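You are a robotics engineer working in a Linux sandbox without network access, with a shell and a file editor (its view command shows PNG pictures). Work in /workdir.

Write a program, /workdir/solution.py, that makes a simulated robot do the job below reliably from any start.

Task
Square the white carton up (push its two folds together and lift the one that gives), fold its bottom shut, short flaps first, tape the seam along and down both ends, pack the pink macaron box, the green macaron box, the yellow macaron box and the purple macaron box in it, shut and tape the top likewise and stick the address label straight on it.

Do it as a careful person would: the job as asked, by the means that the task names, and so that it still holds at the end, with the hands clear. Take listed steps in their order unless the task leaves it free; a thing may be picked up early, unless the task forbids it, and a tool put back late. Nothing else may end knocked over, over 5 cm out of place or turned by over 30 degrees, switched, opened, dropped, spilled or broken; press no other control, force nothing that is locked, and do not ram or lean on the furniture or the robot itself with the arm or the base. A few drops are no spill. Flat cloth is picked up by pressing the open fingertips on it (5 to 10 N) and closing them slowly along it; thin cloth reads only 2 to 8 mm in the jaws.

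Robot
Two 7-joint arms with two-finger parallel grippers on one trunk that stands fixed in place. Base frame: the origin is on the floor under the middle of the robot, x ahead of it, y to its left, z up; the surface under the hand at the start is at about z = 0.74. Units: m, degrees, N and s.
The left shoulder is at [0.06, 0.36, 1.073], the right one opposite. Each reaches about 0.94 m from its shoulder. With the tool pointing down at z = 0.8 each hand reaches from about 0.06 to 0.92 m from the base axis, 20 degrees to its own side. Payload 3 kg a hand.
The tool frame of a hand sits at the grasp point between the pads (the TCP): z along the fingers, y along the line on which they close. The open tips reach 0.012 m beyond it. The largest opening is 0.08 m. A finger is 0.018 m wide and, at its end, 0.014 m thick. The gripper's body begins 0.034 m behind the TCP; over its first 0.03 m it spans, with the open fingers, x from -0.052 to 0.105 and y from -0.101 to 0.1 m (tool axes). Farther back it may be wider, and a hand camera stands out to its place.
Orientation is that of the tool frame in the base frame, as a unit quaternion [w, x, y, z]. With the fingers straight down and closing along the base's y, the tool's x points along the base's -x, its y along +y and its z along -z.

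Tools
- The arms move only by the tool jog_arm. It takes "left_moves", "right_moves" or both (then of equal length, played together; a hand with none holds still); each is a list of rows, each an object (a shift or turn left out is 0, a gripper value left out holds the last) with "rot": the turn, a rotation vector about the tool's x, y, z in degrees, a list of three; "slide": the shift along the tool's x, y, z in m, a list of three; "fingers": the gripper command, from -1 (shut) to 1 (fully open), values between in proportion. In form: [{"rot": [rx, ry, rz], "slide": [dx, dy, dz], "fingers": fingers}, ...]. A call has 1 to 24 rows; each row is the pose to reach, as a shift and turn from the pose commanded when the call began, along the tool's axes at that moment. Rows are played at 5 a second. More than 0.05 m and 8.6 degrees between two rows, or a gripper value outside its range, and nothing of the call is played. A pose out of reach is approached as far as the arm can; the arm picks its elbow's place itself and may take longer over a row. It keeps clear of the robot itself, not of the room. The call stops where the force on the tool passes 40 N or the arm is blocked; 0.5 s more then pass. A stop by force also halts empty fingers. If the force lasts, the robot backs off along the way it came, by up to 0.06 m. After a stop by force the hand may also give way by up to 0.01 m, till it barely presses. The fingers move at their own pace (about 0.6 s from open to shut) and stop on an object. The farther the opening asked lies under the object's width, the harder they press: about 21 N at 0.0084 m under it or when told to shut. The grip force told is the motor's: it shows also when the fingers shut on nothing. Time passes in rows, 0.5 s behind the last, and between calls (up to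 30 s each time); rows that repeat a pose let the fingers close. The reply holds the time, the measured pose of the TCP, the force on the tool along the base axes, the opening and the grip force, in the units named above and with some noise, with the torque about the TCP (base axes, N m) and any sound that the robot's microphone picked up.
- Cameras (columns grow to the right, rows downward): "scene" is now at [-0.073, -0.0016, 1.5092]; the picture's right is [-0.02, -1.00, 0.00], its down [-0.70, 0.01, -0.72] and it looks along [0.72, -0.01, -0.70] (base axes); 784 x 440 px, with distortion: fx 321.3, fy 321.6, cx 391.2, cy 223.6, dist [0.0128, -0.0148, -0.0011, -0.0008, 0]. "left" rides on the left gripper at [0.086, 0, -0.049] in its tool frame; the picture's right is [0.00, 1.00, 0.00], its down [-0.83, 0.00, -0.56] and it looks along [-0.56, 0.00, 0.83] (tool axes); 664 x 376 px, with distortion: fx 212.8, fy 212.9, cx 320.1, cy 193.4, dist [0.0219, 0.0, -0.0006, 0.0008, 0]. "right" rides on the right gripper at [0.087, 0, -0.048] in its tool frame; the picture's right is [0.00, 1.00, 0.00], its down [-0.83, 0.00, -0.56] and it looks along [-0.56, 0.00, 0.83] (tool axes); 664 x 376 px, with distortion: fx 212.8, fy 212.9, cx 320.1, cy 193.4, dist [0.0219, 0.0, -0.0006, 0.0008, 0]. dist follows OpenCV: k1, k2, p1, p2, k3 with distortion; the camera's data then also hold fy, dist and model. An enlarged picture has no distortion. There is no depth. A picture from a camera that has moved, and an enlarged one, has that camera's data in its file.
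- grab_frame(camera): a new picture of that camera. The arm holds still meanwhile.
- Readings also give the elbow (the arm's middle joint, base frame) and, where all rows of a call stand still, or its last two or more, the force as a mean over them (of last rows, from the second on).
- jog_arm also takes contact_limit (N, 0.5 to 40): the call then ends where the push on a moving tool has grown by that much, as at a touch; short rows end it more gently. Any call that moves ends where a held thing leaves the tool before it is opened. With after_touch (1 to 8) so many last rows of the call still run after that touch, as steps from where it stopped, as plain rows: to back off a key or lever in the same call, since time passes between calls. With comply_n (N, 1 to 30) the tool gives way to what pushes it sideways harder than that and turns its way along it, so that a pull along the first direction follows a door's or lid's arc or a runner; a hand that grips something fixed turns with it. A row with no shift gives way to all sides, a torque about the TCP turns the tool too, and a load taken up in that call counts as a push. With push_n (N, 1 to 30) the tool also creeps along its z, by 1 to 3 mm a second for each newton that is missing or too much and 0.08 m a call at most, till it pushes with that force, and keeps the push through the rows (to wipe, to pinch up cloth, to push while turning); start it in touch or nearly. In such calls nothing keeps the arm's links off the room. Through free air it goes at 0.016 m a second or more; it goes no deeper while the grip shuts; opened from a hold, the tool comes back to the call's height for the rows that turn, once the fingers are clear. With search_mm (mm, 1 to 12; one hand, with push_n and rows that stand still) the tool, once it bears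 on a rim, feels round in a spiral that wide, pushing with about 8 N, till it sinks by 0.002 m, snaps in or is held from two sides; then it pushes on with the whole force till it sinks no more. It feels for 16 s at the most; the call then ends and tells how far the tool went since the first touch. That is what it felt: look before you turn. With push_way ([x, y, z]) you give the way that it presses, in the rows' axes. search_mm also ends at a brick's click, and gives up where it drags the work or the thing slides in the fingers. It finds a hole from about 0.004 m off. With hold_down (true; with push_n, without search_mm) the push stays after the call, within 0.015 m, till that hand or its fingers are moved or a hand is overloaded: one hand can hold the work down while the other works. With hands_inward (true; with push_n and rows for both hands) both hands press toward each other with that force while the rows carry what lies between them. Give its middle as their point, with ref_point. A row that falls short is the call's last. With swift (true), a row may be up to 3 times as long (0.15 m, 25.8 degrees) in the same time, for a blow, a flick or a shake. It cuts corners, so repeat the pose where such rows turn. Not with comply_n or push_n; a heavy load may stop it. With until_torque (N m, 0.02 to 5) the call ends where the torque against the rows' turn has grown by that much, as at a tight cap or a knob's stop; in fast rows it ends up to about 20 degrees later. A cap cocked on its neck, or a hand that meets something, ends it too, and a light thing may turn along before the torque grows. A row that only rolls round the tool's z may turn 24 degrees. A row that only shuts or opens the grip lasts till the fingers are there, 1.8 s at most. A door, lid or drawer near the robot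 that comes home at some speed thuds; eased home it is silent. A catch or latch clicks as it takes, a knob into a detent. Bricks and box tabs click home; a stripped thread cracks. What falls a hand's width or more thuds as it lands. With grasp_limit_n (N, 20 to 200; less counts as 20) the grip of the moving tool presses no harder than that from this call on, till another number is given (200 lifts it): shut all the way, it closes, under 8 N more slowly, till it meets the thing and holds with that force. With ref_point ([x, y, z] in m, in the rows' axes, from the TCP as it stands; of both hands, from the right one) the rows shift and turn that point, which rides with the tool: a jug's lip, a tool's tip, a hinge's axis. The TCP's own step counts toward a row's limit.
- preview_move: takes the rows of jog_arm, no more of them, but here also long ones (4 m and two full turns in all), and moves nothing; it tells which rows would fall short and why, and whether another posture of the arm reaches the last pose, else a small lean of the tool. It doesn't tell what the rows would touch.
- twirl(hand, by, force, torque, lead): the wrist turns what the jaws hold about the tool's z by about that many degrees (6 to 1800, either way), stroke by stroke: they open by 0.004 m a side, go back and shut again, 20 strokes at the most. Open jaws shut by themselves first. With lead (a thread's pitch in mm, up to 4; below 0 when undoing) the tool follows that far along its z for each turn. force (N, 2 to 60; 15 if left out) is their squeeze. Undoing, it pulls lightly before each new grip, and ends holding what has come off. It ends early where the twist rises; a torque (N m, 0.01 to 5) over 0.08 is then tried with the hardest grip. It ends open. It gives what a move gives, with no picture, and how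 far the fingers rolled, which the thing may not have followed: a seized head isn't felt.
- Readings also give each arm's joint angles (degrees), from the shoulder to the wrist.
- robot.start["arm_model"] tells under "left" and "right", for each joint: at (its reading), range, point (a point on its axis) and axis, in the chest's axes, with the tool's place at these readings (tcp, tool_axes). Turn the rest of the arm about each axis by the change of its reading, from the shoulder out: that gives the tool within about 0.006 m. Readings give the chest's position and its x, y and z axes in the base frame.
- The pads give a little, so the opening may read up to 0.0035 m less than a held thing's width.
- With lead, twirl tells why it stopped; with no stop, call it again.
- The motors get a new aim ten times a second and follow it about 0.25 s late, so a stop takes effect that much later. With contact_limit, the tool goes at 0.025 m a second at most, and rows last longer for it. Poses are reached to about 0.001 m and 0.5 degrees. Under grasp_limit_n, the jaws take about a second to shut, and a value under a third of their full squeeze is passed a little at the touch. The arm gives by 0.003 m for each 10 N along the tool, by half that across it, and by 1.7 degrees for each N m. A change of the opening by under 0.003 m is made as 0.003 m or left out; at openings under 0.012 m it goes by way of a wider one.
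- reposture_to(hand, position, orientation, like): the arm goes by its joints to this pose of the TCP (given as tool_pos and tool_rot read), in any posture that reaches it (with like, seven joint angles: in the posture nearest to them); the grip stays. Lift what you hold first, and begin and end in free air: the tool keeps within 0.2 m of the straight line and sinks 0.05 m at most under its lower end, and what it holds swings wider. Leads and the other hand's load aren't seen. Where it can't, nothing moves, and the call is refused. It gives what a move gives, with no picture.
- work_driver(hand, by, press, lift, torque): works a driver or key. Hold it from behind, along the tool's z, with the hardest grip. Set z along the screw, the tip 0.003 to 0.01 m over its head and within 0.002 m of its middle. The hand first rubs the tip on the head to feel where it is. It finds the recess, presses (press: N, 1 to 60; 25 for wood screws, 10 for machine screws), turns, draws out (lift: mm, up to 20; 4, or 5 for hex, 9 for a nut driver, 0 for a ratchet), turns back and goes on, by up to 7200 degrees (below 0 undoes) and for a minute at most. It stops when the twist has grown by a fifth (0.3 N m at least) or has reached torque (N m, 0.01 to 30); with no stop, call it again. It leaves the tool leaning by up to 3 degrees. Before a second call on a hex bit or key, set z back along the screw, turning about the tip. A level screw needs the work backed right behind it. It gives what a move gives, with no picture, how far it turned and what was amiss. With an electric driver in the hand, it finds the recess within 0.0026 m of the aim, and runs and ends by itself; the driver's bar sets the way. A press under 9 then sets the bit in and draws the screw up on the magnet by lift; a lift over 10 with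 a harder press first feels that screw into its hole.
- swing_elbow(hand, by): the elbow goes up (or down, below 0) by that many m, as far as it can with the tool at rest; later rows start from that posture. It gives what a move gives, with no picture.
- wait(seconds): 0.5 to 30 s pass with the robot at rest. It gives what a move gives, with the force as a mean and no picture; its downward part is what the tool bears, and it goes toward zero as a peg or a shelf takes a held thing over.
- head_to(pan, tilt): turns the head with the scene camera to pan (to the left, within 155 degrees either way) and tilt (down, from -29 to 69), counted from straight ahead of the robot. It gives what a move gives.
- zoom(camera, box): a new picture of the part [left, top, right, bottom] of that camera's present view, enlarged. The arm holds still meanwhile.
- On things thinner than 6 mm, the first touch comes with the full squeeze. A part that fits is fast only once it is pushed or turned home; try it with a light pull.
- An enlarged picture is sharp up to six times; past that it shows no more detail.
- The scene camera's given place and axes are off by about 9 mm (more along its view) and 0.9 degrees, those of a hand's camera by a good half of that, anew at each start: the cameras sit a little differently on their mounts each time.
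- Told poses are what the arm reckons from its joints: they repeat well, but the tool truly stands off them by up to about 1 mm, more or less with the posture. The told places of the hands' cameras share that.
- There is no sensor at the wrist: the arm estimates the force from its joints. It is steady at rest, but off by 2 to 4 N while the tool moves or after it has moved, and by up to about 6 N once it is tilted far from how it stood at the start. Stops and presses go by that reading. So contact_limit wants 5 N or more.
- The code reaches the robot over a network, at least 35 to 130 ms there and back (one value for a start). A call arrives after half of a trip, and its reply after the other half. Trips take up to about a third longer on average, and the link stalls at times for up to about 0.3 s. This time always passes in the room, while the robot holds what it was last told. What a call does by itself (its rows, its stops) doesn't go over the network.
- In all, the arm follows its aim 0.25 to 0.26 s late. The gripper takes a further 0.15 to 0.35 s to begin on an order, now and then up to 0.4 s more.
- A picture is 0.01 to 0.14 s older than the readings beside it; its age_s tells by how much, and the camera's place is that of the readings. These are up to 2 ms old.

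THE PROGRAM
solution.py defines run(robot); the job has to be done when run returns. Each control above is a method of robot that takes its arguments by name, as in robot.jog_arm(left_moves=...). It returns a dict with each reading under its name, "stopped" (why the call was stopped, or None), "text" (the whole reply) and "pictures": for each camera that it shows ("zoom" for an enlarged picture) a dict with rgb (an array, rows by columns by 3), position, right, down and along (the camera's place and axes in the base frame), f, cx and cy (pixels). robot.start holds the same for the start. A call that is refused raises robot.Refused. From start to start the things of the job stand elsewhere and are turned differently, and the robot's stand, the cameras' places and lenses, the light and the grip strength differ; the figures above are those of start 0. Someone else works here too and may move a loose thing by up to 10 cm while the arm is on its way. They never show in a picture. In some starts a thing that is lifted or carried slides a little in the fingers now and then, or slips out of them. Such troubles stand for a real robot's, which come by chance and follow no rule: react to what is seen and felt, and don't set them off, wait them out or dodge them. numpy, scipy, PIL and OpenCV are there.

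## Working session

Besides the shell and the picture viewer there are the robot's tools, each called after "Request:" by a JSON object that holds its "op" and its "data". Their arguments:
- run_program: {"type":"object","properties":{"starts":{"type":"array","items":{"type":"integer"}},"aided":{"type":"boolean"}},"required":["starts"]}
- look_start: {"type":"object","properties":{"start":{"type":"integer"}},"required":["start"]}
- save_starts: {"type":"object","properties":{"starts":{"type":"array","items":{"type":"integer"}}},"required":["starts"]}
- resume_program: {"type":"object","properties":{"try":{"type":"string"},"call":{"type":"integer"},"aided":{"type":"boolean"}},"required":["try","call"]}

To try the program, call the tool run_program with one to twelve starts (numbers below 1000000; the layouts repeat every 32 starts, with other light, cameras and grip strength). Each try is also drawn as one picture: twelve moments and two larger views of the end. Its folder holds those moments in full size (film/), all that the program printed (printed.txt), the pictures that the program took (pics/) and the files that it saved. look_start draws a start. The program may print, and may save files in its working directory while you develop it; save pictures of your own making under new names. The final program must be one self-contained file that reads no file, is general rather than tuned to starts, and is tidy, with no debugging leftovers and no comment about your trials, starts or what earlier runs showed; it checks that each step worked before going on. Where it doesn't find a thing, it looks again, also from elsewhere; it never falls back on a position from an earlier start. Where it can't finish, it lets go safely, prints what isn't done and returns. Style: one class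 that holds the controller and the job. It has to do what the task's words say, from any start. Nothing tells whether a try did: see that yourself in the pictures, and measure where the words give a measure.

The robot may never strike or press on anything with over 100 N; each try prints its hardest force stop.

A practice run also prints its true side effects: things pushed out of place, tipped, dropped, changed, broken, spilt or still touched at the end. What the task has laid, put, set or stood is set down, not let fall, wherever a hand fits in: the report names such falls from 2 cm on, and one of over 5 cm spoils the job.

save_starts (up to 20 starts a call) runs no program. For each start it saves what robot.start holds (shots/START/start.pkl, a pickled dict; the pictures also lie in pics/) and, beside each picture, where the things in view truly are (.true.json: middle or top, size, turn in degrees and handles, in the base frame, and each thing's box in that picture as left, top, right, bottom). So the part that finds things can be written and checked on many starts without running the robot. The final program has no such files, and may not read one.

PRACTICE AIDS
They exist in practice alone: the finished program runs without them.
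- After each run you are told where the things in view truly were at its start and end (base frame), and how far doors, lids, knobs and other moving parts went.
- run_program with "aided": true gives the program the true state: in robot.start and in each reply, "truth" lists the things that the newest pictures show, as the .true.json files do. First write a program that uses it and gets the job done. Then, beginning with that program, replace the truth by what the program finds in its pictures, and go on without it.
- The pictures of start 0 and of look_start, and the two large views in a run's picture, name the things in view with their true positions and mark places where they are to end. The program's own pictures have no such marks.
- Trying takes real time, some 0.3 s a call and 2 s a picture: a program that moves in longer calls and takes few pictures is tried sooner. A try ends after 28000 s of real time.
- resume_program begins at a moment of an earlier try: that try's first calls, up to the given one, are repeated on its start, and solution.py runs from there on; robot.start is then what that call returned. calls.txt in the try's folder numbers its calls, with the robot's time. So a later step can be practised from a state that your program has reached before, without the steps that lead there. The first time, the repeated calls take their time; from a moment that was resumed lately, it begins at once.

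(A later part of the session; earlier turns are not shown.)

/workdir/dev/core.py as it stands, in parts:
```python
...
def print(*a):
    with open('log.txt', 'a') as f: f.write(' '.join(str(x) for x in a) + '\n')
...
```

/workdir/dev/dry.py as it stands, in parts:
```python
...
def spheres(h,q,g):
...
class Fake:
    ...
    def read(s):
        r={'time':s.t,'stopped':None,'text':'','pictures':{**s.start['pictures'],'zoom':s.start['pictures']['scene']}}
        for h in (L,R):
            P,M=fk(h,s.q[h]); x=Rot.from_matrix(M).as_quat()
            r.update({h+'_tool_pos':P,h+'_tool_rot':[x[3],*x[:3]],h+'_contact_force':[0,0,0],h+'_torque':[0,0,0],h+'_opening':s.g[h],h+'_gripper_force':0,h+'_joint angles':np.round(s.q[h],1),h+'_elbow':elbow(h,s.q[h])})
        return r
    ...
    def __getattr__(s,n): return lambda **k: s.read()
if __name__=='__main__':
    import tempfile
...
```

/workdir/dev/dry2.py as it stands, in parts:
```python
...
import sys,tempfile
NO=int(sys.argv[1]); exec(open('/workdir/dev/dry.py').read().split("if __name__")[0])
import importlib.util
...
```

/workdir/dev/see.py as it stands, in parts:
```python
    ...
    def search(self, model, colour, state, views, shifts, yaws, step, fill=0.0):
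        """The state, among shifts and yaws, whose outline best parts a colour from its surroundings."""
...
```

Request:
{"op": "run_program", "data": {"starts": [61,80,32,33,34,35,36,37,38,39]}}

```text
start 61: the program ran to its end; ended at 806 s after 429 calls; force stops 0; side effects: none; picture: runs/045_start61/film.png
truly, at the start (base frame, m): white carton middle [0.702, 0.009, 0.742], turned -82.0 degrees; pink macaron box middle [0.755, 0.243, 0.762], turned -25.0 degrees; white carton inside top [0.653, 0.002, 0.823], turned -82.0 degrees; green macaron box middle [0.7, 0.374, 0.762], turned 173.0 degrees; yellow macaron box middle [0.622, -0.516, 0.762], turned 77.0 degrees; purple macaron box middle [0.826, -0.482, 0.762], turned -172.0 degrees; address label middle [0.907, 0.251, 0.815], turned -94.0 degrees; white carton back bottom flap middle [0.627, -0.163, 0.751], turned to 0.0 degrees (shut 90.0, open 0.0); red tape gun middle [0.78, -0.323, 0.769], turned 1.0 degrees; white carton back wall middle [0.723, -0.15, 0.751], turned to 178.0 degrees (shut 90.0, open 0.0); white carton back top flap middle [0.818, -0.137, 0.751], turned to 0.0 degrees (shut 90.0, open 0.0); white carton left bottom flap middle [0.606, 0.031, 0.748], turned to 0.0 degrees (shut 90.0, open 0.0); white carton front bottom flap middle [0.606, -0.004, 0.742], turned to 0.0 degrees (shut 90.0, open 0.0); white carton left wall middle [0.697, 0.043, 0.748], turned to 2.0 degrees (shut 90.0, open 0.0); white carton left top flap middle [0.789, 0.056, 0.748], turned to 0.0 degrees (shut 90.0, open 0.0)
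truly, at the end (base frame, m): white carton middle [0.656, 0.043, 0.797], turned -21.0 degrees; pink macaron box middle [0.712, -0.066, 0.77], turned -111.0 degrees; white carton inside top [0.627, -0.034, 0.748], turned -21.0 degrees; green macaron box middle [0.549, -0.007, 0.77], turned 69.0 degrees; purple macaron box middle [0.599, -0.023, 0.769], turned -110.0 degrees; address label middle [0.642, -0.005, 0.855], turned -110.0 degrees; white carton back top flap middle [0.618, -0.074, 0.853], turned to 89.9 degrees (shut 90.0, open 0.0); white carton back wall middle [0.604, -0.112, 0.797], turned to 92.4 degrees (shut 90.0, open 0.0); white carton right top flap middle [0.7, -0.063, 0.849], turned to 89.9 degrees (shut 90.0, open 0.0); white carton left top flap middle [0.559, -0.006, 0.849], turned to 89.9 degrees (shut 90.0, open 0.0); white carton front top flap middle [0.641, 0.005, 0.853], turned to 90.2 degrees (shut 90.0, open 0.0); white carton left wall middle [0.52, 0.007, 0.797], turned to 87.6 degrees (shut 90.0, open 0.0); white carton right wall middle [0.739, -0.077, 0.797], turned to 87.6 degrees (shut 90.0, open 0.0); white carton back bottom flap middle [0.618, -0.074, 0.742], turned to 90.0 degrees (shut 90.0, open 0.0)
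truly, parts that move: white carton back bottom flap turns from 90 (shut) to 0 (open) degrees: 0 at the start, -77.7 to 90.3 on the way, 90 at the end; white carton back wall turns from 90 (shut) to 0 (open) degrees: 178 at the start, 54.3 to 178 on the way, 92.4 at the end; white carton back top flap turns from 90 (shut) to 0 (open) degrees: 0 at the start, -85.7 to 90.3 on the way, 89.9 at the end; white carton left bottom flap turns from 90 (shut) to 0 (open) degrees: 0 at the start, 0 to 118.9 on the way, 89.7 at the end; white carton front bottom flap turns from 90 (shut) to 0 (open) degrees: 0 at the start, -78.5 to 90.3 on the way, 90 at the end; white carton left wall turns from 90 (shut) to 0 (open) degrees: 2 at the start, 2 to 125.7 on the way, 87.6 at the end; white carton left top flap turns from 90 (shut) to 0 (open) degrees: 0 at the start, -99.5 to 119.5 on the way, 89.9 at the end; white carton right bottom flap turns from 90 (shut) to 0 (open) degrees: -0 at the start, -0 to 119.8 on the way, 89.8 at the end
The carton is packed, taped and labelled.

start 80: the program ran to its end; ended at 798 s after 433 calls; force stops 0; side effects: none; picture: runs/045_start80/film.png
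truly, at the start (base frame, m): pink macaron box middle [0.689, 0.439, 0.762], turned -91.0 degrees; white carton inside top [0.594, 0.18, 0.823], turned -90.0 degrees; green macaron box middle [0.578, 0.473, 0.762], turned 135.0 degrees; yellow macaron box middle [0.877, -0.368, 0.762], turned 132.0 degrees; purple macaron box middle [0.579, -0.361, 0.762], turned -3.0 degrees; address label middle [0.773, 0.403, 0.815], turned -95.0 degrees; red tape gun middle [0.678, -0.174, 0.769], turned 3.0 degrees; white carton right bottom flap middle [0.552, -0.015, 0.745], turned to -0.0 degrees (shut 90.0, open 0.0); white carton left bottom flap middle [0.551, 0.215, 0.748], turned to 0.0 degrees (shut 90.0, open 0.0); white carton back bottom flap middle [0.548, 0.02, 0.751], turned to 0.0 degrees (shut 90.0, open 0.0); white carton right wall middle [0.645, -0.015, 0.745], turned to 2.0 degrees (shut 90.0, open 0.0); white carton back wall middle [0.645, 0.02, 0.751], turned to 178.0 degrees (shut 90.0, open 0.0); white carton left wall middle [0.644, 0.215, 0.748], turned to 2.0 degrees (shut 90.0, open 0.0); white carton front bottom flap middle [0.547, 0.18, 0.742], turned to 0.0 degrees (shut 90.0, open 0.0); white carton back top flap middle [0.741, 0.021, 0.751], turned to 0.0 degrees (shut 90.0, open 0.0); white carton left top flap middle [0.736, 0.216, 0.748], turned to 0.0 degrees (shut 90.0, open 0.0)
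truly, at the end (base frame, m): white carton middle [0.597, 0.115, 0.797], turned -12.0 degrees; pink macaron box middle [0.669, 0.014, 0.77], turned -103.0 degrees; white carton inside top [0.579, 0.035, 0.748], turned -12.0 degrees; green macaron box middle [0.496, 0.054, 0.77], turned 78.0 degrees; yellow macaron box middle [0.623, 0.026, 0.77], turned 77.0 degrees; purple macaron box middle [0.542, 0.044, 0.77], turned 78.0 degrees; address label middle [0.591, 0.066, 0.855], turned -102.0 degrees; white carton front top flap middle [0.588, 0.075, 0.853], turned to 90.3 degrees (shut 90.0, open 0.0); white carton left top flap middle [0.509, 0.052, 0.849], turned to 90.0 degrees (shut 90.0, open 0.0); white carton back top flap middle [0.577, -0.007, 0.853], turned to 89.9 degrees (shut 90.0, open 0.0); white carton right top flap middle [0.657, 0.016, 0.849], turned to 90.0 degrees (shut 90.0, open 0.0); white carton left wall middle [0.469, 0.059, 0.797], turned to 87.6 degrees (shut 90.0, open 0.0); white carton back wall middle [0.568, -0.046, 0.797], turned to 92.4 degrees (shut 90.0, open 0.0); red tape gun middle [0.684, -0.178, 0.769], turned 3.0 degrees; white carton front bottom flap middle [0.588, 0.075, 0.742], turned to 90.0 degrees (shut 90.0, open 0.0); white carton left bottom flap middle [0.509, 0.052, 0.745], turned to 89.7 degrees (shut 90.0, open 0.0)
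truly, parts that move: white carton right bottom flap turns from 90 (shut) to 0 (open) degrees: -0 at the start, -0 to 122.5 on the way, 89.7 at the end; white carton left bottom flap turns from 90 (shut) to 0 (open) degrees: 0 at the start, 0 to 119.1 on the way, 89.7 at the end; white carton back bottom flap turns from 90 (shut) to 0 (open) degrees: 0 at the start, -78.8 to 90.3 on the way, 90 at the end; white carton right wall turns from 90 (shut) to 0 (open) degrees: 2 at the start, 2 to 125.7 on the way, 87.6 at the end; white carton back wall turns from 90 (shut) to 0 (open) degrees: 178 at the start, 54.3 to 178 on the way, 92.4 at the end; white carton left wall turns from 90 (shut) to 0 (open) degrees: 2 at the start, 2 to 125.7 on the way, 87.6 at the end; white carton front bottom flap turns from 90 (shut) to 0 (open) degrees: 0 at the start, -77.8 to 90.3 on the way, 90 at the end; white carton back top flap turns from 90 (shut) to 0 (open) degrees: 0 at the start, -85.2 to 90.3 on the way, 89.9 at the end
The carton is packed, taped and labelled.

start 32: the program ran to its end; ended at 564 s after 308 calls; force stops 0; side effects: none; picture: runs/045_start32/film.png
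truly, at the start (base frame, m): white carton middle [0.616, 0.119, 0.742], turned -71.0 degrees; pink macaron box middle [0.623, 0.309, 0.762], turned -176.0 degrees; white carton inside top [0.569, 0.103, 0.823], turned -71.0 degrees; green macaron box middle [0.604, 0.461, 0.762], turned -57.0 degrees; yellow macaron box middle [0.684, -0.492, 0.762], turned -63.0 degrees; purple macaron box middle [0.852, -0.443, 0.762], turned 114.0 degrees; address label middle [0.796, 0.37, 0.815], turned -111.0 degrees; white carton back bottom flap middle [0.575, -0.063, 0.751], turned to 0.0 degrees (shut 90.0, open 0.0); white carton left bottom flap middle [0.517, 0.123, 0.748], turned to 0.0 degrees (shut 90.0, open 0.0); white carton left wall middle [0.604, 0.152, 0.748], turned to 2.0 degrees (shut 90.0, open 0.0); white carton back wall middle [0.667, -0.033, 0.751], turned to 178.0 degrees (shut 90.0, open 0.0); red tape gun middle [0.677, -0.237, 0.769], turned -3.0 degrees; white carton front bottom flap middle [0.524, 0.088, 0.742], turned to 0.0 degrees (shut 90.0, open 0.0); white carton left top flap middle [0.692, 0.182, 0.748], turned to 0.0 degrees (shut 90.0, open 0.0); white carton front top flap middle [0.707, 0.15, 0.742], turned to 0.0 degrees (shut 90.0, open 0.0); white carton back top flap middle [0.758, -0.002, 0.751], turned to 0.0 degrees (shut 90.0, open 0.0)
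truly, at the end (base frame, m): white carton middle [0.605, 0.079, 0.797], turned -16.0 degrees; pink macaron box middle [0.671, -0.025, 0.77], turned 75.0 degrees; white carton inside top [0.582, 0.0, 0.748], turned -16.0 degrees; green macaron box middle [0.5, 0.023, 0.77], turned -105.0 degrees; yellow macaron box middle [0.624, -0.009, 0.77], turned -105.0 degrees; purple macaron box middle [0.547, 0.01, 0.77], turned 75.0 degrees; address label middle [0.796, 0.37, 0.815], turned -111.0 degrees; white carton back top flap middle [0.559, -0.109, 0.881], turned to -46.4 degrees (shut 90.0, open 0.0); white carton front top flap middle [0.612, 0.107, 0.881], turned to -46.4 degrees (shut 90.0, open 0.0); white carton left top flap middle [0.461, 0.034, 0.888], turned to -18.2 degrees (shut 90.0, open 0.0); white carton right top flap middle [0.704, -0.033, 0.889], turned to -8.7 degrees (shut 90.0, open 0.0); white carton back wall middle [0.567, -0.08, 0.797], turned to 92.4 degrees (shut 90.0, open 0.0); red tape gun middle [0.68, -0.234, 0.769], turned -3.0 degrees; white carton left wall middle [0.473, 0.031, 0.797], turned to 87.6 degrees (shut 90.0, open 0.0); white carton right wall middle [0.698, -0.032, 0.797], turned to 87.6 degrees (shut 90.0, open 0.0)
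truly, parts that move: white carton back bottom flap turns from 90 (shut) to 0 (open) degrees: 0 at the start, -77.5 to 90.3 on the way, 90 at the end; white carton left bottom flap turns from 90 (shut) to 0 (open) degrees: 0 at the start, 0 to 118.1 on the way, 89.7 at the end; white carton left wall turns from 90 (shut) to 0 (open) degrees: 2 at the start, 2 to 126.1 on the way, 87.6 at the end; white carton back wall turns from 90 (shut) to 0 (open) degrees: 178 at the start, 53.9 to 178 on the way, 92.4 at the end; white carton front bottom flap turns from 90 (shut) to 0 (open) degrees: 0 at the start, -79 to 90.3 on the way, 90.1 at the end; white carton left top flap turns from 90 (shut) to 0 (open) degrees: 0 at the start, -98.6 to 1.6 on the way, -18.2 at the end; white carton front top flap turns from 90 (shut) to 0 (open) degrees: 0 at the start, -85.1 to 1.6 on the way, -46.4 at the end; white carton back top flap turns from 90 (shut) to 0 (open) degrees: 0 at the start, -84.8 to 2.5 on the way, -46.4 at the end
Stopped because the left hand fell short of its goal. Not done: fold the top shut; tape the top; stick the label on

start 33: the program ran to its end; ended at 799 s after 429 calls; force stops 0; side effects: none; picture: runs/045_start33/film.png
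truly, at the start (base frame, m): pink macaron box middle [0.575, 0.362, 0.762], turned 1.0 degrees; white carton inside top [0.547, 0.2, 0.823], turned -86.0 degrees; green macaron box middle [0.519, 0.527, 0.762], turned 129.0 degrees; yellow macaron box middle [0.721, -0.419, 0.762], turned 26.0 degrees; purple macaron box middle [0.745, -0.325, 0.762], turned -1.0 degrees; address label middle [0.755, 0.4, 0.815], turned -90.0 degrees; red tape gun middle [0.664, -0.201, 0.769], turned 2.0 degrees; white carton right bottom flap middle [0.518, 0.003, 0.745], turned to -0.0 degrees (shut 90.0, open 0.0); white carton right wall middle [0.61, 0.009, 0.745], turned to 2.0 degrees (shut 90.0, open 0.0); white carton back bottom flap middle [0.511, 0.037, 0.751], turned to 0.0 degrees (shut 90.0, open 0.0); white carton back wall middle [0.608, 0.044, 0.751], turned to 178.0 degrees (shut 90.0, open 0.0); white carton left bottom flap middle [0.501, 0.232, 0.748], turned to 0.0 degrees (shut 90.0, open 0.0); white carton front bottom flap middle [0.5, 0.197, 0.742], turned to 0.0 degrees (shut 90.0, open 0.0); white carton back top flap middle [0.704, 0.051, 0.751], turned to 0.0 degrees (shut 90.0, open 0.0); white carton left wall middle [0.594, 0.239, 0.748], turned to 2.0 degrees (shut 90.0, open 0.0); white carton left top flap middle [0.686, 0.246, 0.748], turned to 0.0 degrees (shut 90.0, open 0.0)
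truly, at the end (base frame, m): white carton middle [0.562, 0.097, 0.797], turned -12.0 degrees; pink macaron box middle [0.635, -0.004, 0.77], turned -102.0 degrees; white carton inside top [0.545, 0.017, 0.748], turned -12.0 degrees; green macaron box middle [0.464, 0.034, 0.77], turned 78.0 degrees; yellow macaron box middle [0.589, 0.007, 0.77], turned 78.0 degrees; purple macaron box middle [0.517, 0.023, 0.769], turned 79.0 degrees; address label middle [0.555, 0.05, 0.855], turned -102.0 degrees; white carton front top flap middle [0.554, 0.057, 0.853], turned to 90.2 degrees (shut 90.0, open 0.0); white carton back top flap middle [0.543, -0.025, 0.853], turned to 89.9 degrees (shut 90.0, open 0.0); white carton left top flap middle [0.474, 0.033, 0.849], turned to 89.9 degrees (shut 90.0, open 0.0); white carton back wall middle [0.534, -0.065, 0.797], turned to 92.4 degrees (shut 90.0, open 0.0); red tape gun middle [0.671, -0.201, 0.769], turned 1.0 degrees; white carton right top flap middle [0.622, -0.001, 0.849], turned to 89.9 degrees (shut 90.0, open 0.0); white carton left wall middle [0.434, 0.04, 0.797], turned to 87.6 degrees (shut 90.0, open 0.0); label feeder middle [0.781, 0.4, 0.777], turned -90.0 degrees; white carton right wall middle [0.663, -0.008, 0.797], turned to 87.6 degrees (shut 90.0, open 0.0)
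truly, parts that move: white carton right bottom flap turns from 90 (shut) to 0 (open) degrees: -0 at the start, -0 to 119.7 on the way, 89.7 at the end; white carton right wall turns from 90 (shut) to 0 (open) degrees: 2 at the start, 2 to 125.7 on the way, 87.6 at the end; white carton back bottom flap turns from 90 (shut) to 0 (open) degrees: 0 at the start, -79.3 to 90.4 on the way, 90 at the end; white carton back wall turns from 90 (shut) to 0 (open) degrees: 178 at the start, 54.3 to 178 on the way, 92.4 at the end; white carton left bottom flap turns from 90 (shut) to 0 (open) degrees: 0 at the start, 0 to 122 on the way, 89.7 at the end; white carton front bottom flap turns from 90 (shut) to 0 (open) degrees: 0 at the start, -79.1 to 90.3 on the way, 90 at the end; white carton back top flap turns from 90 (shut) to 0 (open) degrees: 0 at the start, -84.7 to 90.3 on the way, 89.9 at the end; white carton left wall turns from 90 (shut) to 0 (open) degrees: 2 at the start, 2 to 125.7 on the way, 87.6 at the end
The carton is packed, taped and labelled.

start 34: the program ran to its end; ended at 823 s after 432 calls; force stops 0; side effects: none; picture: runs/045_start34/film.png
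truly, at the start (base frame, m): white carton middle [0.588, 0.138, 0.742], turned -77.0 degrees; pink macaron box middle [0.527, 0.317, 0.762], turned -11.0 degrees; white carton inside top [0.539, 0.127, 0.823], turned -77.0 degrees; green macaron box middle [0.498, 0.463, 0.762], turned -13.0 degrees; yellow macaron box middle [0.526, -0.461, 0.762], turned -39.0 degrees; purple macaron box middle [0.66, -0.462, 0.762], turned 112.0 degrees; address label middle [0.712, 0.384, 0.815], turned -105.0 degrees; label feeder middle [0.737, 0.378, 0.777], turned -105.0 degrees; white carton left wall middle [0.58, 0.172, 0.748], turned to 2.0 degrees (shut 90.0, open 0.0); white carton left top flap middle [0.67, 0.193, 0.748], turned to 0.0 degrees (shut 90.0, open 0.0); white carton left bottom flap middle [0.49, 0.151, 0.748], turned to 0.0 degrees (shut 90.0, open 0.0); white carton back bottom flap middle [0.531, -0.04, 0.751], turned to 0.0 degrees (shut 90.0, open 0.0); red tape gun middle [0.665, -0.256, 0.769], turned 0.0 degrees; white carton front top flap middle [0.681, 0.16, 0.742], turned to 0.0 degrees (shut 90.0, open 0.0); white carton front bottom flap middle [0.494, 0.116, 0.742], turned to 0.0 degrees (shut 90.0, open 0.0); white carton back wall middle [0.624, -0.018, 0.751], turned to 178.0 degrees (shut 90.0, open 0.0)
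truly, at the end (base frame, m): white carton middle [0.503, 0.121, 0.797], turned -12.0 degrees; pink macaron box middle [0.577, 0.024, 0.77], turned -101.0 degrees; white carton inside top [0.486, 0.041, 0.748], turned -12.0 degrees; green macaron box middle [0.404, 0.057, 0.77], turned -102.0 degrees; address label middle [0.498, 0.074, 0.855], turned -102.0 degrees; white carton front top flap middle [0.495, 0.081, 0.853], turned to 90.2 degrees (shut 90.0, open 0.0); white carton left top flap middle [0.415, 0.058, 0.849], turned to 89.9 degrees (shut 90.0, open 0.0); white carton right top flap middle [0.563, 0.023, 0.849], turned to 89.9 degrees (shut 90.0, open 0.0); red tape gun middle [0.674, -0.259, 0.769], turned -1.0 degrees; white carton back top flap middle [0.484, 0.0, 0.853], turned to 89.9 degrees (shut 90.0, open 0.0); white carton back wall middle [0.475, -0.04, 0.797], turned to 92.4 degrees (shut 90.0, open 0.0); label feeder middle [0.737, 0.378, 0.777], turned -105.0 degrees; white carton left wall middle [0.375, 0.065, 0.797], turned to 87.6 degrees (shut 90.0, open 0.0); white carton right wall middle [0.604, 0.016, 0.797], turned to 87.6 degrees (shut 90.0, open 0.0); white carton front bottom flap middle [0.495, 0.081, 0.742], turned to 90.0 degrees (shut 90.0, open 0.0)
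truly, parts that move: white carton left wall turns from 90 (shut) to 0 (open) degrees: 2 at the start, 2 to 125.9 on the way, 87.6 at the end; white carton left top flap turns from 90 (shut) to 0 (open) degrees: 0 at the start, -98.5 to 123.3 on the way, 89.9 at the end; white carton left bottom flap turns from 90 (shut) to 0 (open) degrees: 0 at the start, 0 to 120.4 on the way, 89.7 at the end; white carton back bottom flap turns from 90 (shut) to 0 (open) degrees: 0 at the start, -78.8 to 90.4 on the way, 90 at the end; white carton front top flap turns from 90 (shut) to 0 (open) degrees: 0 at the start, -85 to 90.3 on the way, 90.2 at the end; white carton front bottom flap turns from 90 (shut) to 0 (open) degrees: 0 at the start, -78.5 to 90.3 on the way, 90 at the end; white carton back wall turns from 90 (shut) to 0 (open) degrees: 178 at the start, 54.1 to 178 on the way, 92.4 at the end; white carton right bottom flap turns from 90 (shut) to 0 (open) degrees: -0 at the start, -0 to 120.7 on the way, 89.8 at the end
The carton is packed, taped and labelled.

start 35: the program ran to its end; ended at 782 s after 417 calls; force stops 0; side effects: none; picture: runs/045_start35/film.png
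truly, at the start (base frame, m): white carton middle [0.695, 0.13, 0.742], turned -90.0 degrees; pink macaron box middle [0.625, 0.312, 0.762], turned 1.0 degrees; white carton inside top [0.645, 0.13, 0.823], turned -90.0 degrees; green macaron box middle [0.65, 0.408, 0.762], turned -164.0 degrees; yellow macaron box middle [0.643, -0.419, 0.762], turned -48.0 degrees; purple macaron box middle [0.776, -0.431, 0.762], turned 90.0 degrees; address label middle [0.805, 0.35, 0.815], turned -90.0 degrees; white carton back bottom flap middle [0.599, -0.03, 0.751], turned to 0.0 degrees (shut 90.0, open 0.0); white carton left bottom flap middle [0.602, 0.165, 0.748], turned to 0.0 degrees (shut 90.0, open 0.0); white carton back wall middle [0.695, -0.03, 0.751], turned to 178.0 degrees (shut 90.0, open 0.0); white carton front bottom flap middle [0.599, 0.13, 0.742], turned to 0.0 degrees (shut 90.0, open 0.0); white carton left wall middle [0.695, 0.165, 0.748], turned to 2.0 degrees (shut 90.0, open 0.0); red tape gun middle [0.714, -0.251, 0.769], turned 2.0 degrees; white carton back top flap middle [0.791, -0.03, 0.751], turned to 0.0 degrees (shut 90.0, open 0.0); label feeder middle [0.831, 0.35, 0.777], turned -90.0 degrees; white carton left top flap middle [0.787, 0.165, 0.748], turned to 0.0 degrees (shut 90.0, open 0.0)
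truly, at the end (base frame, m): white carton middle [0.602, 0.08, 0.797], turned -12.0 degrees; pink macaron box middle [0.676, -0.015, 0.77], turned -101.0 degrees; white carton inside top [0.586, 0.0, 0.748], turned -12.0 degrees; green macaron box middle [0.503, 0.02, 0.77], turned 78.0 degrees; address label middle [0.596, 0.033, 0.855], turned -102.0 degrees; white carton back top flap middle [0.583, -0.041, 0.853], turned to 89.9 degrees (shut 90.0, open 0.0); white carton front top flap middle [0.594, 0.041, 0.853], turned to 90.2 degrees (shut 90.0, open 0.0); white carton left top flap middle [0.514, 0.017, 0.849], turned to 89.9 degrees (shut 90.0, open 0.0); white carton back wall middle [0.575, -0.081, 0.797], turned to 92.4 degrees (shut 90.0, open 0.0); white carton right top flap middle [0.663, -0.017, 0.849], turned to 89.9 degrees (shut 90.0, open 0.0); red tape gun middle [0.717, -0.252, 0.769], turned 1.0 degrees; white carton left wall middle [0.474, 0.023, 0.797], turned to 87.6 degrees (shut 90.0, open 0.0)
truly, parts that move: white carton back bottom flap turns from 90 (shut) to 0 (open) degrees: 0 at the start, -78.4 to 90.4 on the way, 90 at the end; white carton left bottom flap turns from 90 (shut) to 0 (open) degrees: 0 at the start, 0 to 125.9 on the way, 89.7 at the end; white carton back wall turns from 90 (shut) to 0 (open) degrees: 178 at the start, 54.3 to 178 on the way, 92.4 at the end; white carton front bottom flap turns from 90 (shut) to 0 (open) degrees: 0 at the start, -78.5 to 90.3 on the way, 90 at the end; white carton left wall turns from 90 (shut) to 0 (open) degrees: 2 at the start, 2 to 125.7 on the way, 87.6 at the end; white carton back top flap turns from 90 (shut) to 0 (open) degrees: 0 at the start, -85.3 to 90.3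 on the way, 89.9 at the end; white carton left top flap turns from 90 (shut) to 0 (open) degrees: 0 at the start, -98.7 to 120.4 on the way, 89.9 at the end; white carton right bottom flap turns from 90 (shut) to 0 (open) degrees: -0 at the start, -0 to 117.6 on the way, 89.8 at the end
The carton is packed, taped and labelled.

start 36: the program ran to its end; ended at 799 s after 415 calls; force stops 0; side effects: none; picture: runs/045_start36/film.png
truly, at the start (base frame, m): white carton middle [0.617, 0.129, 0.742], turned -90.0 degrees; pink macaron box middle [0.572, 0.343, 0.762], turned 4.0 degrees; white carton inside top [0.567, 0.129, 0.823], turned -90.0 degrees; green macaron box middle [0.593, 0.518, 0.762], turned 108.0 degrees; yellow macaron box middle [0.556, -0.385, 0.762], turned 76.0 degrees; purple macaron box middle [0.749, -0.422, 0.762], turned 172.0 degrees; address label middle [0.751, 0.394, 0.815], turned -67.0 degrees; white carton back bottom flap middle [0.521, -0.031, 0.751], turned to 0.0 degrees (shut 90.0, open 0.0); white carton left bottom flap middle [0.524, 0.164, 0.748], turned to 0.0 degrees (shut 90.0, open 0.0); white carton back wall middle [0.617, -0.031, 0.751], turned to 178.0 degrees (shut 90.0, open 0.0); white carton left wall middle [0.617, 0.164, 0.748], turned to 2.0 degrees (shut 90.0, open 0.0); white carton front bottom flap middle [0.521, 0.129, 0.742], turned to 0.0 degrees (shut 90.0, open 0.0); white carton back top flap middle [0.713, -0.031, 0.751], turned to 0.0 degrees (shut 90.0, open 0.0); label feeder middle [0.775, 0.404, 0.777], turned -67.0 degrees; red tape gun middle [0.748, -0.202, 0.769], turned -3.0 degrees; white carton left top flap middle [0.709, 0.164, 0.748], turned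 to 0.0 degrees (shut 90.0, open 0.0)
truly, at the end (base frame, m): white carton middle [0.602, 0.104, 0.797], turned -13.0 degrees; pink macaron box middle [0.674, 0.004, 0.77], turned -102.0 degrees; white carton inside top [0.584, 0.025, 0.748], turned -13.0 degrees; green macaron box middle [0.501, 0.043, 0.77], turned 78.0 degrees; purple macaron box middle [0.555, 0.032, 0.769], turned -102.0 degrees; address label middle [0.594, 0.059, 0.855], turned -103.0 degrees; white carton front top flap middle [0.593, 0.065, 0.853], turned to 90.2 degrees (shut 90.0, open 0.0); white carton left top flap middle [0.513, 0.042, 0.849], turned to 89.9 degrees (shut 90.0, open 0.0); white carton back top flap middle [0.581, -0.017, 0.853], turned to 89.9 degrees (shut 90.0, open 0.0); white carton back wall middle [0.572, -0.057, 0.797], turned to 92.3 degrees (shut 90.0, open 0.0); white carton left wall middle [0.473, 0.049, 0.797], turned to 87.7 degrees (shut 90.0, open 0.0); white carton right top flap middle [0.661, 0.006, 0.849], turned to 89.9 degrees (shut 90.0, open 0.0); red tape gun middle [0.752, -0.201, 0.769], turned -4.0 degrees; label feeder middle [0.775, 0.404, 0.777], turned -67.0 degrees; white carton front bottom flap middle [0.593, 0.065, 0.742], turned to 90.0 degrees (shut 90.0, open 0.0)
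truly, parts that move: white carton back bottom flap turns from 90 (shut) to 0 (open) degrees: 0 at the start, -78.6 to 90.3 on the way, 90 at the end; white carton left bottom flap turns from 90 (shut) to 0 (open) degrees: 0 at the start, 0 to 119.7 on the way, 89.7 at the end; white carton back wall turns from 90 (shut) to 0 (open) degrees: 178 at the start, 54.1 to 178 on the way, 92.3 at the end; white carton left wall turns from 90 (shut) to 0 (open) degrees: 2 at the start, 2 to 125.9 on the way, 87.7 at the end; white carton front bottom flap turns from 90 (shut) to 0 (open) degrees: 0 at the start, -78.4 to 90.3 on the way, 90 at the end; white carton back top flap turns from 90 (shut) to 0 (open) degrees: 0 at the start, -85.1 to 90.3 on the way, 89.9 at the end; white carton left top flap turns from 90 (shut) to 0 (open) degrees: 0 at the start, -98 to 123 on the way, 89.9 at the end; white carton right bottom flap turns from 90 (shut) to 0 (open) degrees: -0 at the start, -0 to 120.7 on the way, 89.8 at the end
The carton is packed, taped and labelled.

start 37: the program ran to its end; ended at 800 s after 420 calls; force stops 0; side effects: none; picture: runs/045_start37/film.png
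truly, at the start (base frame, m): pink macaron box middle [0.585, 0.314, 0.762], turned 1.0 degrees; white carton inside top [0.668, 0.139, 0.823], turned -109.0 degrees; green macaron box middle [0.602, 0.479, 0.762], turned 156.0 degrees; yellow macaron box middle [0.618, -0.475, 0.762], turned -146.0 degrees; purple macaron box middle [0.868, -0.399, 0.762], turned 9.0 degrees; address label middle [0.761, 0.372, 0.815], turned -79.0 degrees; white carton left bottom flap middle [0.639, 0.186, 0.748], turned to 0.0 degrees (shut 90.0, open 0.0); white carton front bottom flap middle [0.624, 0.154, 0.742], turned to 0.0 degrees (shut 90.0, open 0.0); white carton left wall middle [0.727, 0.156, 0.748], turned to 2.0 degrees (shut 90.0, open 0.0); label feeder middle [0.786, 0.377, 0.777], turned -79.0 degrees; white carton back wall middle [0.663, -0.028, 0.751], turned to 178.0 degrees (shut 90.0, open 0.0); white carton right bottom flap middle [0.564, -0.031, 0.745], turned to -0.0 degrees (shut 90.0, open 0.0); white carton back bottom flap middle [0.572, 0.003, 0.751], turned to 0.0 degrees (shut 90.0, open 0.0); white carton back top flap middle [0.754, -0.06, 0.751], turned to 0.0 degrees (shut 90.0, open 0.0); red tape gun middle [0.746, -0.264, 0.769], turned 8.0 degrees; white carton left top flap middle [0.814, 0.126, 0.748], turned to 0.0 degrees (shut 90.0, open 0.0)
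truly, at the end (base frame, m): white carton middle [0.6, 0.08, 0.797], turned -13.0 degrees; pink macaron box middle [0.671, -0.023, 0.77], turned -103.0 degrees; white carton inside top [0.582, 0.0, 0.748], turned -13.0 degrees; green macaron box middle [0.5, 0.023, 0.77], turned 77.0 degrees; purple macaron box middle [0.549, 0.011, 0.769], turned 77.0 degrees; address label middle [0.592, 0.035, 0.855], turned -103.0 degrees; white carton back top flap middle [0.579, -0.041, 0.853], turned to 89.9 degrees (shut 90.0, open 0.0); white carton front top flap middle [0.591, 0.04, 0.853], turned to 90.2 degrees (shut 90.0, open 0.0); white carton left top flap middle [0.511, 0.018, 0.849], turned to 89.9 degrees (shut 90.0, open 0.0); white carton back wall middle [0.57, -0.081, 0.797], turned to 92.4 degrees (shut 90.0, open 0.0); white carton right top flap middle [0.659, -0.019, 0.849], turned to 89.9 degrees (shut 90.0, open 0.0); white carton left wall middle [0.471, 0.026, 0.797], turned to 87.6 degrees (shut 90.0, open 0.0); red tape gun middle [0.751, -0.268, 0.769], turned 6.0 degrees; label feeder middle [0.786, 0.377, 0.777], turned -79.0 degrees; white carton right wall middle [0.699, -0.027, 0.797], turned to 87.6 degrees (shut 90.0, open 0.0)
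truly, parts that move: white carton left bottom flap turns from 90 (shut) to 0 (open) degrees: 0 at the start, 0 to 120.9 on the way, 89.7 at the end; white carton front bottom flap turns from 90 (shut) to 0 (open) degrees: 0 at the start, -78.6 to 90.3 on the way, 90 at the end; white carton left wall turns from 90 (shut) to 0 (open) degrees: 2 at the start, 2 to 125.6 on the way, 87.6 at the end; white carton back wall turns from 90 (shut) to 0 (open) degrees: 178 at the start, 54.4 to 178 on the way, 92.4 at the end; white carton right bottom flap turns from 90 (shut) to 0 (open) degrees: -0 at the start, -0 to 121.5 on the way, 89.7 at the end; white carton back bottom flap turns from 90 (shut) to 0 (open) degrees: 0 at the start, -78.9 to 90.3 on the way, 90 at the end; white carton back top flap turns from 90 (shut) to 0 (open) degrees: 0 at the start, -84.9 to 90.4 on the way, 89.9 at the end; white carton left top flap turns from 90 (shut) to 0 (open) degrees: 0 at the start, -95.6 to 120.2 on the way, 89.9 at the end
The carton is packed, taped and labelled.

start 38: the program ran to its end; ended at 818 s after 454 calls; force stops 0; side effects: none; picture: runs/045_start38/film.png
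truly, at the start (base frame, m): white carton middle [0.645, 0.13, 0.742], turned -90.0 degrees; pink macaron box middle [0.624, 0.292, 0.762], turned -8.0 degrees; white carton inside top [0.595, 0.13, 0.823], turned -90.0 degrees; green macaron box middle [0.594, 0.487, 0.762], turned 92.0 degrees; yellow macaron box middle [0.623, -0.404, 0.762], turned 77.0 degrees; purple macaron box middle [0.809, -0.446, 0.762], turned -116.0 degrees; address label middle [0.755, 0.35, 0.815], turned -90.0 degrees; red tape gun middle [0.664, -0.251, 0.769], turned 2.0 degrees; white carton right bottom flap middle [0.553, -0.065, 0.745], turned to -0.0 degrees (shut 90.0, open 0.0); white carton back bottom flap middle [0.549, -0.03, 0.751], turned to 0.0 degrees (shut 90.0, open 0.0); white carton back wall middle [0.645, -0.03, 0.751], turned to 178.0 degrees (shut 90.0, open 0.0); white carton back top flap middle [0.741, -0.03, 0.751], turned to 0.0 degrees (shut 90.0, open 0.0); white carton left bottom flap middle [0.553, 0.165, 0.748], turned to 0.0 degrees (shut 90.0, open 0.0); white carton front bottom flap middle [0.549, 0.13, 0.742], turned to 0.0 degrees (shut 90.0, open 0.0); white carton left wall middle [0.645, 0.165, 0.748], turned to 2.0 degrees (shut 90.0, open 0.0); label feeder middle [0.781, 0.35, 0.777], turned -90.0 degrees
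truly, at the end (base frame, m): white carton middle [0.565, 0.092, 0.797], turned -13.0 degrees; pink macaron box middle [0.636, -0.006, 0.77], turned -103.0 degrees; white carton inside top [0.548, 0.012, 0.748], turned -13.0 degrees; green macaron box middle [0.465, 0.031, 0.77], turned 77.0 degrees; yellow macaron box middle [0.59, 0.002, 0.769], turned 77.0 degrees; purple macaron box middle [0.511, 0.022, 0.769], turned -103.0 degrees; address label middle [0.558, 0.046, 0.855], turned -103.0 degrees; white carton front top flap middle [0.557, 0.052, 0.853], turned to 90.2 degrees (shut 90.0, open 0.0); white carton back top flap middle [0.545, -0.029, 0.853], turned to 89.9 degrees (shut 90.0, open 0.0); white carton left top flap middle [0.477, 0.029, 0.849], turned to 90.0 degrees (shut 90.0, open 0.0); red tape gun middle [0.665, -0.255, 0.769], turned 1.0 degrees; white carton back wall middle [0.536, -0.069, 0.797], turned to 92.4 degrees (shut 90.0, open 0.0); white carton right top flap middle [0.625, -0.007, 0.849], turned to 90.0 degrees (shut 90.0, open 0.0); white carton left wall middle [0.437, 0.037, 0.797], turned to 87.6 degrees (shut 90.0, open 0.0); label feeder middle [0.781, 0.35, 0.777], turned -90.0 degrees; white carton right wall middle [0.665, -0.014, 0.797], turned to 87.6 degrees (shut 90.0, open 0.0)
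truly, parts that move: white carton right bottom flap turns from 90 (shut) to 0 (open) degrees: -0 at the start, -0 to 122.7 on the way, 89.7 at the end; white carton back bottom flap turns from 90 (shut) to 0 (open) degrees: 0 at the start, -78.1 to 90.3 on the way, 90 at the end; white carton back wall turns from 90 (shut) to 0 (open) degrees: 178 at the start, 54.5 to 178 on the way, 92.4 at the end; white carton back top flap turns from 90 (shut) to 0 (open) degrees: 0 at the start, -85.6 to 90.3 on the way, 89.9 at the end; white carton left bottom flap turns from 90 (shut) to 0 (open) degrees: 0 at the start, 0 to 119.5 on the way, 89.7 at the end; white carton front bottom flap turns from 90 (shut) to 0 (open) degrees: 0 at the start, -78.8 to 90.3 on the way, 90 at the end; white carton left wall turns from 90 (shut) to 0 (open) degrees: 2 at the start, 2 to 125.5 on the way, 87.6 at the end; white carton left top flap turns from 90 (shut) to 0 (open) degrees: 0 at the start, -98.3 to 122.2 on the way, 90 at the end
The carton is packed, taped and labelled.

start 39: the program ran to its end; ended at 849 s after 480 calls; force stops 0; side effects: none; picture: runs/045_start39/film.png
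truly, at the start (base frame, m): white carton middle [0.601, 0.049, 0.742], turned -70.0 degrees; pink macaron box middle [0.585, 0.241, 0.762], turned 14.0 degrees; white carton inside top [0.554, 0.032, 0.823], turned -70.0 degrees; green macaron box middle [0.658, 0.39, 0.762], turned -125.0 degrees; yellow macaron box middle [0.55, -0.47, 0.762], turned -67.0 degrees; purple macaron box middle [0.719, -0.553, 0.762], turned 176.0 degrees; address label middle [0.789, 0.334, 0.815], turned -111.0 degrees; red tape gun middle [0.646, -0.286, 0.769], turned -5.0 degrees; white carton back wall middle [0.656, -0.101, 0.751], turned to 178.0 degrees (shut 90.0, open 0.0); white carton back bottom flap middle [0.565, -0.134, 0.751], turned to 0.0 degrees (shut 90.0, open 0.0); white carton back top flap middle [0.746, -0.068, 0.751], turned to 0.0 degrees (shut 90.0, open 0.0); label feeder middle [0.814, 0.324, 0.777], turned -111.0 degrees; white carton left top flap middle [0.676, 0.114, 0.748], turned to 0.0 degrees (shut 90.0, open 0.0); white carton left wall middle [0.589, 0.082, 0.748], turned to 2.0 degrees (shut 90.0, open 0.0); white carton front bottom flap middle [0.511, 0.016, 0.742], turned to 0.0 degrees (shut 90.0, open 0.0); white carton front top flap middle [0.692, 0.082, 0.742], turned to 0.0 degrees (shut 90.0, open 0.0)
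truly, at the end (base frame, m): white carton middle [0.564, 0.093, 0.797], turned -12.0 degrees; pink macaron box middle [0.636, -0.009, 0.77], turned -102.0 degrees; white carton inside top [0.547, 0.014, 0.748], turned -12.0 degrees; green macaron box middle [0.461, 0.033, 0.77], turned -100.0 degrees; address label middle [0.559, 0.046, 0.855], turned -102.0 degrees; white carton front top flap middle [0.556, 0.054, 0.853], turned to 90.2 degrees (shut 90.0, open 0.0); white carton back top flap middle [0.545, -0.028, 0.853], turned to 89.9 degrees (shut 90.0, open 0.0); white carton left top flap middle [0.476, 0.03, 0.849], turned to 90.0 degrees (shut 90.0, open 0.0); red tape gun middle [0.651, -0.287, 0.769], turned -5.0 degrees; white carton back wall middle [0.536, -0.068, 0.797], turned to 92.4 degrees (shut 90.0, open 0.0); white carton right top flap middle [0.624, -0.005, 0.849], turned to 90.0 degrees (shut 90.0, open 0.0); white carton left wall middle [0.436, 0.037, 0.797], turned to 87.6 degrees (shut 90.0, open 0.0); white carton right wall middle [0.665, -0.012, 0.797], turned to 87.6 degrees (shut 90.0, open 0.0); white carton front bottom flap middle [0.556, 0.054, 0.742], turned to 90.0 degrees (shut 90.0, open 0.0)
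truly, parts that move: white carton back wall turns from 90 (shut) to 0 (open) degrees: 178 at the start, 54.4 to 178 on the way, 92.4 at the end; white carton back bottom flap turns from 90 (shut) to 0 (open) degrees: 0 at the start, -78.9 to 90.4 on the way, 90 at the end; white carton back top flap turns from 90 (shut) to 0 (open) degrees: 0 at the start, -86.1 to 90.3 on the way, 89.9 at the end; white carton left top flap turns from 90 (shut) to 0 (open) degrees: 0 at the start, -97.2 to 122.1 on the way, 90 at the end; white carton left wall turns from 90 (shut) to 0 (open) degrees: 2 at the start, 2 to 125.6 on the way, 87.6 at the end; white carton front bottom flap turns from 90 (shut) to 0 (open) degrees: 0 at the start, -78.7 to 90.3 on the way, 90 at the end; white carton front top flap turns from 90 (shut) to 0 (open) degrees: 0 at the start, -84.8 to 90.3 on the way, 90.2 at the end; white carton left bottom flap turns from 90 (shut) to 0 (open) degrees: 0 at the start, 0 to 121.7 on the way, 89.7 at the end
The carton is packed, taped and labelled.
```

```bash
cd /workdir/runs; cut -c1-200 045_start32/log.txt | grep -v '^ *[~^]\|File' | tail -22; awk '/^#30[3-6] /,/^chest pos/' 045_start32/full.txt | grep -v "torque\|opening\|gripper_f\|chest" | cut -c1-300; awk '/^#30[3-6] /,/^#307 /' 045_start32/full.txt | grep -i "reach\|short by\|itself" | cut -c1-400
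```

```text
#295 t534 lower_into_carton:1400<<lambda>:1413 R[575 11 1009] F[0 -1 -3] o46 | 
  held [ 3.8 -0.2] 0.77
#297 t536 lower_into_carton:1402<<lambda>:1413 R[576 11 949] F[0 -2 -2] o46 | 
#298 t544 lower_into_carton:1403<<lambda>:1413 R[561 15 798] F[0 0 -3] o46 | 
#299 t545 release:715<lower_into_carton:1408 R[562 15 799] F[0 0 0] o56 | 
#300 t546 release:717<lower_into_carton:1408 R[570 19 822] F[-1 -1 -4] o56 | 
#301 t549 park:366<carry_box:1315 R[540 -280 1129] F[0 1 -3] o80 | 
  carton True 0.68 [  3 -54 -56 -44 -45] moved [1 0] 0 
  share purple 0.083
=== stage 5 after call 304 t=549 wall=1261
#305 t557 crease_short_flaps:951<fold_top:997 L[386 49 930] F[2 -1 0] o70 R[787 -49 930] F[0 -2 -2] o70 | 
#306 t558 crease_short_flaps:952<fold_top:997 L[385 49 860] F[0 -2 -1] o70 R[787 -49 861] F[-1 -1 -2] o70 | 
#307 t560 crease_short_flaps:953<fold_top:997 L[463 31 917] F[0 -1 -2] o70 R[701 -28 917] F[1 -1 -3] o70 | 
  LAG left [-49.  12.  77.] F2 resync
  LAG right [ 40. -10.  77.] F3 resync
                    for angle in np.linspace(start, 125, 15)[1:]], speed=0.08)
    return self.move([pair[0] for pair in pairs], [pair[1] for pair in pairs], **options)
    self.require(may_stop, trouble)
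    raise RuntimeError(trouble)
RuntimeError: the left hand fell short of its goal

#308 t564 park:366<let_go:1502 L[540 280 1131] F[1 -2 -2] o80 R[539 -279 1131] F[1 0 -2] o80 | 
#305 crease_short_flaps:951<fold_top:997
time: 556.7
left_tool_pos: [0.3855, 0.0491, 0.9301]
left_tool_rot: [-0.053, 0.119, 0.991, 0.009]
left_contact_force: [2.2, -0.6, 0.3]
left_joint angles: [24.0, -1.2, 18.9, 142.1, 4.5, 44.6, 25.9]
left_elbow: [0.1141, 0.307, 1.391]
right_tool_pos: [0.7869, -0.049, 0.9302]
right_tool_rot: [0.051, 0.122, 0.991, -0.005]
right_contact_force: [-0.5, -1.7, -2.1]
right_joint angles: [34.3, 53.5, -17.8, 60.5, 11.9, 63.1, 33.1]
right_elbow: [0.322, -0.2111, 1.1979]
left joints allow a turn about the tool's z of: [230.0, -90.0]
right joints allow a turn about the tool's z of: [90.0, -260.0]
#306 crease_short_flaps:952<fold_top:997
time: 557.8
left_tool_pos: [0.3847, 0.0494, 0.8602]
left_tool_rot: [-0.054, 0.122, 0.991, 0.008]
left_contact_force: [-0.2, -1.6, -0.7]
left_joint angles: [24.3, 8.8, 18.3, 143.4, 0.0, 33.8, 28.5]
left_elbow: [0.1639, 0.2851, 1.373]
right_tool_pos: [0.7866, -0.0487, 0.8606]
right_tool_rot: [0.052, 0.119, 0.992, -0.005]
right_contact_force: [-1.1, -0.8, -1.8]
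right_joint angles: [33.8, 58.5, -16.4, 61.8, 12.4, 56.6, 32.8]
right_elbow: [0.3309, -0.2068, 1.1711]
left joints allow a turn about the tool's z of: [280.0, -90.0]
right joints allow a turn about the tool's z of: [90.0, -260.0]
```

```bash
cd /workdir/runs; grep -h -B30 "out of reach\|short by" 04[135]*/full.txt | grep "^#\|out of reach" | grep -B1 "out of reach" | grep -v '^--' | paste - - | sed 's/#[0-9]* //; s/out of reach, approached as far as the arm can//' | cut -c1-230 | sort | head -40; echo; grep -c "left the tool" 045*/log.txt
```

```text
carry_from_within:927<fold_bottom:974	right hand : row 13 (row 13: the arm is stretched; short by 0.012 m and 4.0 degrees)
carry_from_within:938<fold_bottom:985	right hand : row 13 (row 13: the arm is stretched; short by 0.01 m and 4.0 degrees)
carry_from_within:944<fold_bottom:991	right hand : row 13 (row 13: the arm is stretched; short by 0.012 m and 4.0 degrees)
crease_short_flaps:950<fold_bottom:987	right hand : row 4 (row 4: the arm is stretched; short by 0.017 m and 0.0 degrees)
crease_short_flaps:953<fold_top:997	left hand : row 10 (row 10: the arm would meet the other arm; short by 0.01 m and 2.0 degrees)

045_start32/log.txt:1
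045_start33/log.txt:0
045_start34/log.txt:1
045_start35/log.txt:0
045_start36/log.txt:0
045_start37/log.txt:0
045_start38/log.txt:0
045_start39/log.txt:1
045_start61/log.txt:0
045_start80/log.txt:0
```

```bash
cd /workdir/runs; awk '/^#307 /,/^#308 /' 045_start32/full.txt | grep -v "torque\|opening\|gripper_f\|chest" | cut -c1-300; cat > ../dev/t41.py <<'E'
import sys,re,glob; sys.argv=['x']
exec(open('/workdir/dev/dry.py').read().split("if __name__")[0])
rows=[]
for f in sorted(glob.glob('/workdir/runs/04[1-9]_start*/full.txt')):
    for b in open(f).read().split('\n#')[1:]:
        q=[re.search(h+r'_joint angles: (\[.*\])',b) for h in (L,R)]
        if not all(q): continue
        a,c=[spheres(h,np.array(eval(m.group(1))),.07) for h,m in zip((L,R),q)]
        D=np.linalg.norm(a[:,None,:3]-c[None,:,:3],axis=2)-a[:,None,3]-c[None,:,3]
        if D.min()<.02 or 'other arm' in b: rows.append((round(D.min(),3),np.unravel_index(D.argmin(),D.shape),f.split('/')[3],b.split('\n')[0],'other arm' in b))
seen={}
for r in sorted(rows,key=lambda r:r[0]):
    k=re.sub(r'^\d+ |:\d+','',r[3])
    seen[k]=seen.get(k,0)+1
    if seen[k]<=3 or r[4]: builtins.print(r[0],[int(i) for i in r[1]],*r[2:])
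E
python3 ../dev/t41.py
```

```text
#307 crease_short_flaps:953<fold_top:997
time: 560.4
left_tool_pos: [0.463, 0.0306, 0.9173]
left_tool_rot: [0.006, 0.119, 0.993, -0.002]
left_contact_force: [-0.3, -1.3, -1.9]
left_joint angles: [23.0, 8.6, 16.2, 133.5, -4.2, 37.6, 28.6]
left_elbow: [0.1669, 0.29, 1.3741]
left hand out of reach, approached as far as the arm can: row 10 (row 10: the arm would meet the other arm; short by 0.01 m and 2.0 degrees)
right_tool_pos: [0.7012, -0.0283, 0.9173]
right_tool_rot: [-0.02, 0.117, 0.993, 0.003]
right_contact_force: [1.0, -1.1, -2.8]
right_joint angles: [39.6, 42.3, -16.8, 80.2, 14.7, 61.3, 32.8]
right_elbow: [0.284, -0.206, 1.254]
left joints allow a turn about the tool's z of: [240.0, -90.0]
right joints allow a turn about the tool's z of: [0.0, -260.0]
head pan, tilt: [0.0, 46.9]
#308 park:366<let_go:1502
0.009 [1, 0] 041_start19 423 stick_label:1448<<module>:74 False
0.01 [1, 0] 041_start22 454 stick_label:1448<<module>:74 False
0.01 [1, 0] 043_start27 407 stick_label:1466<<module>:74 False
0.011 [14, 16] 041_start16 83 crease_short_flaps:939<fold_bottom:976 False
0.012 [1, 10] 041_start22 456 stick_label:1450 False
0.013 [1, 10] 041_start19 425 stick_label:1450 False
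0.013 [1, 10] 041_start25 418 stick_label:1450 False
0.017 [15, 14] 041_start21 445 shut_long_flap:948<shut_long_flaps:964 False
0.017 [15, 14] 041_start23 301 shut_long_flap:948<shut_long_flaps:964 False
0.017 [15, 14] 043_start31 312 shut_long_flap:959<shut_long_flaps:975 False
0.018 [14, 16] 043_start29 82 crease_short_flaps:950<fold_bottom:987 False
0.044 [21, 28] 045_start32 307 crease_short_flaps:953<fold_top:997 True
```

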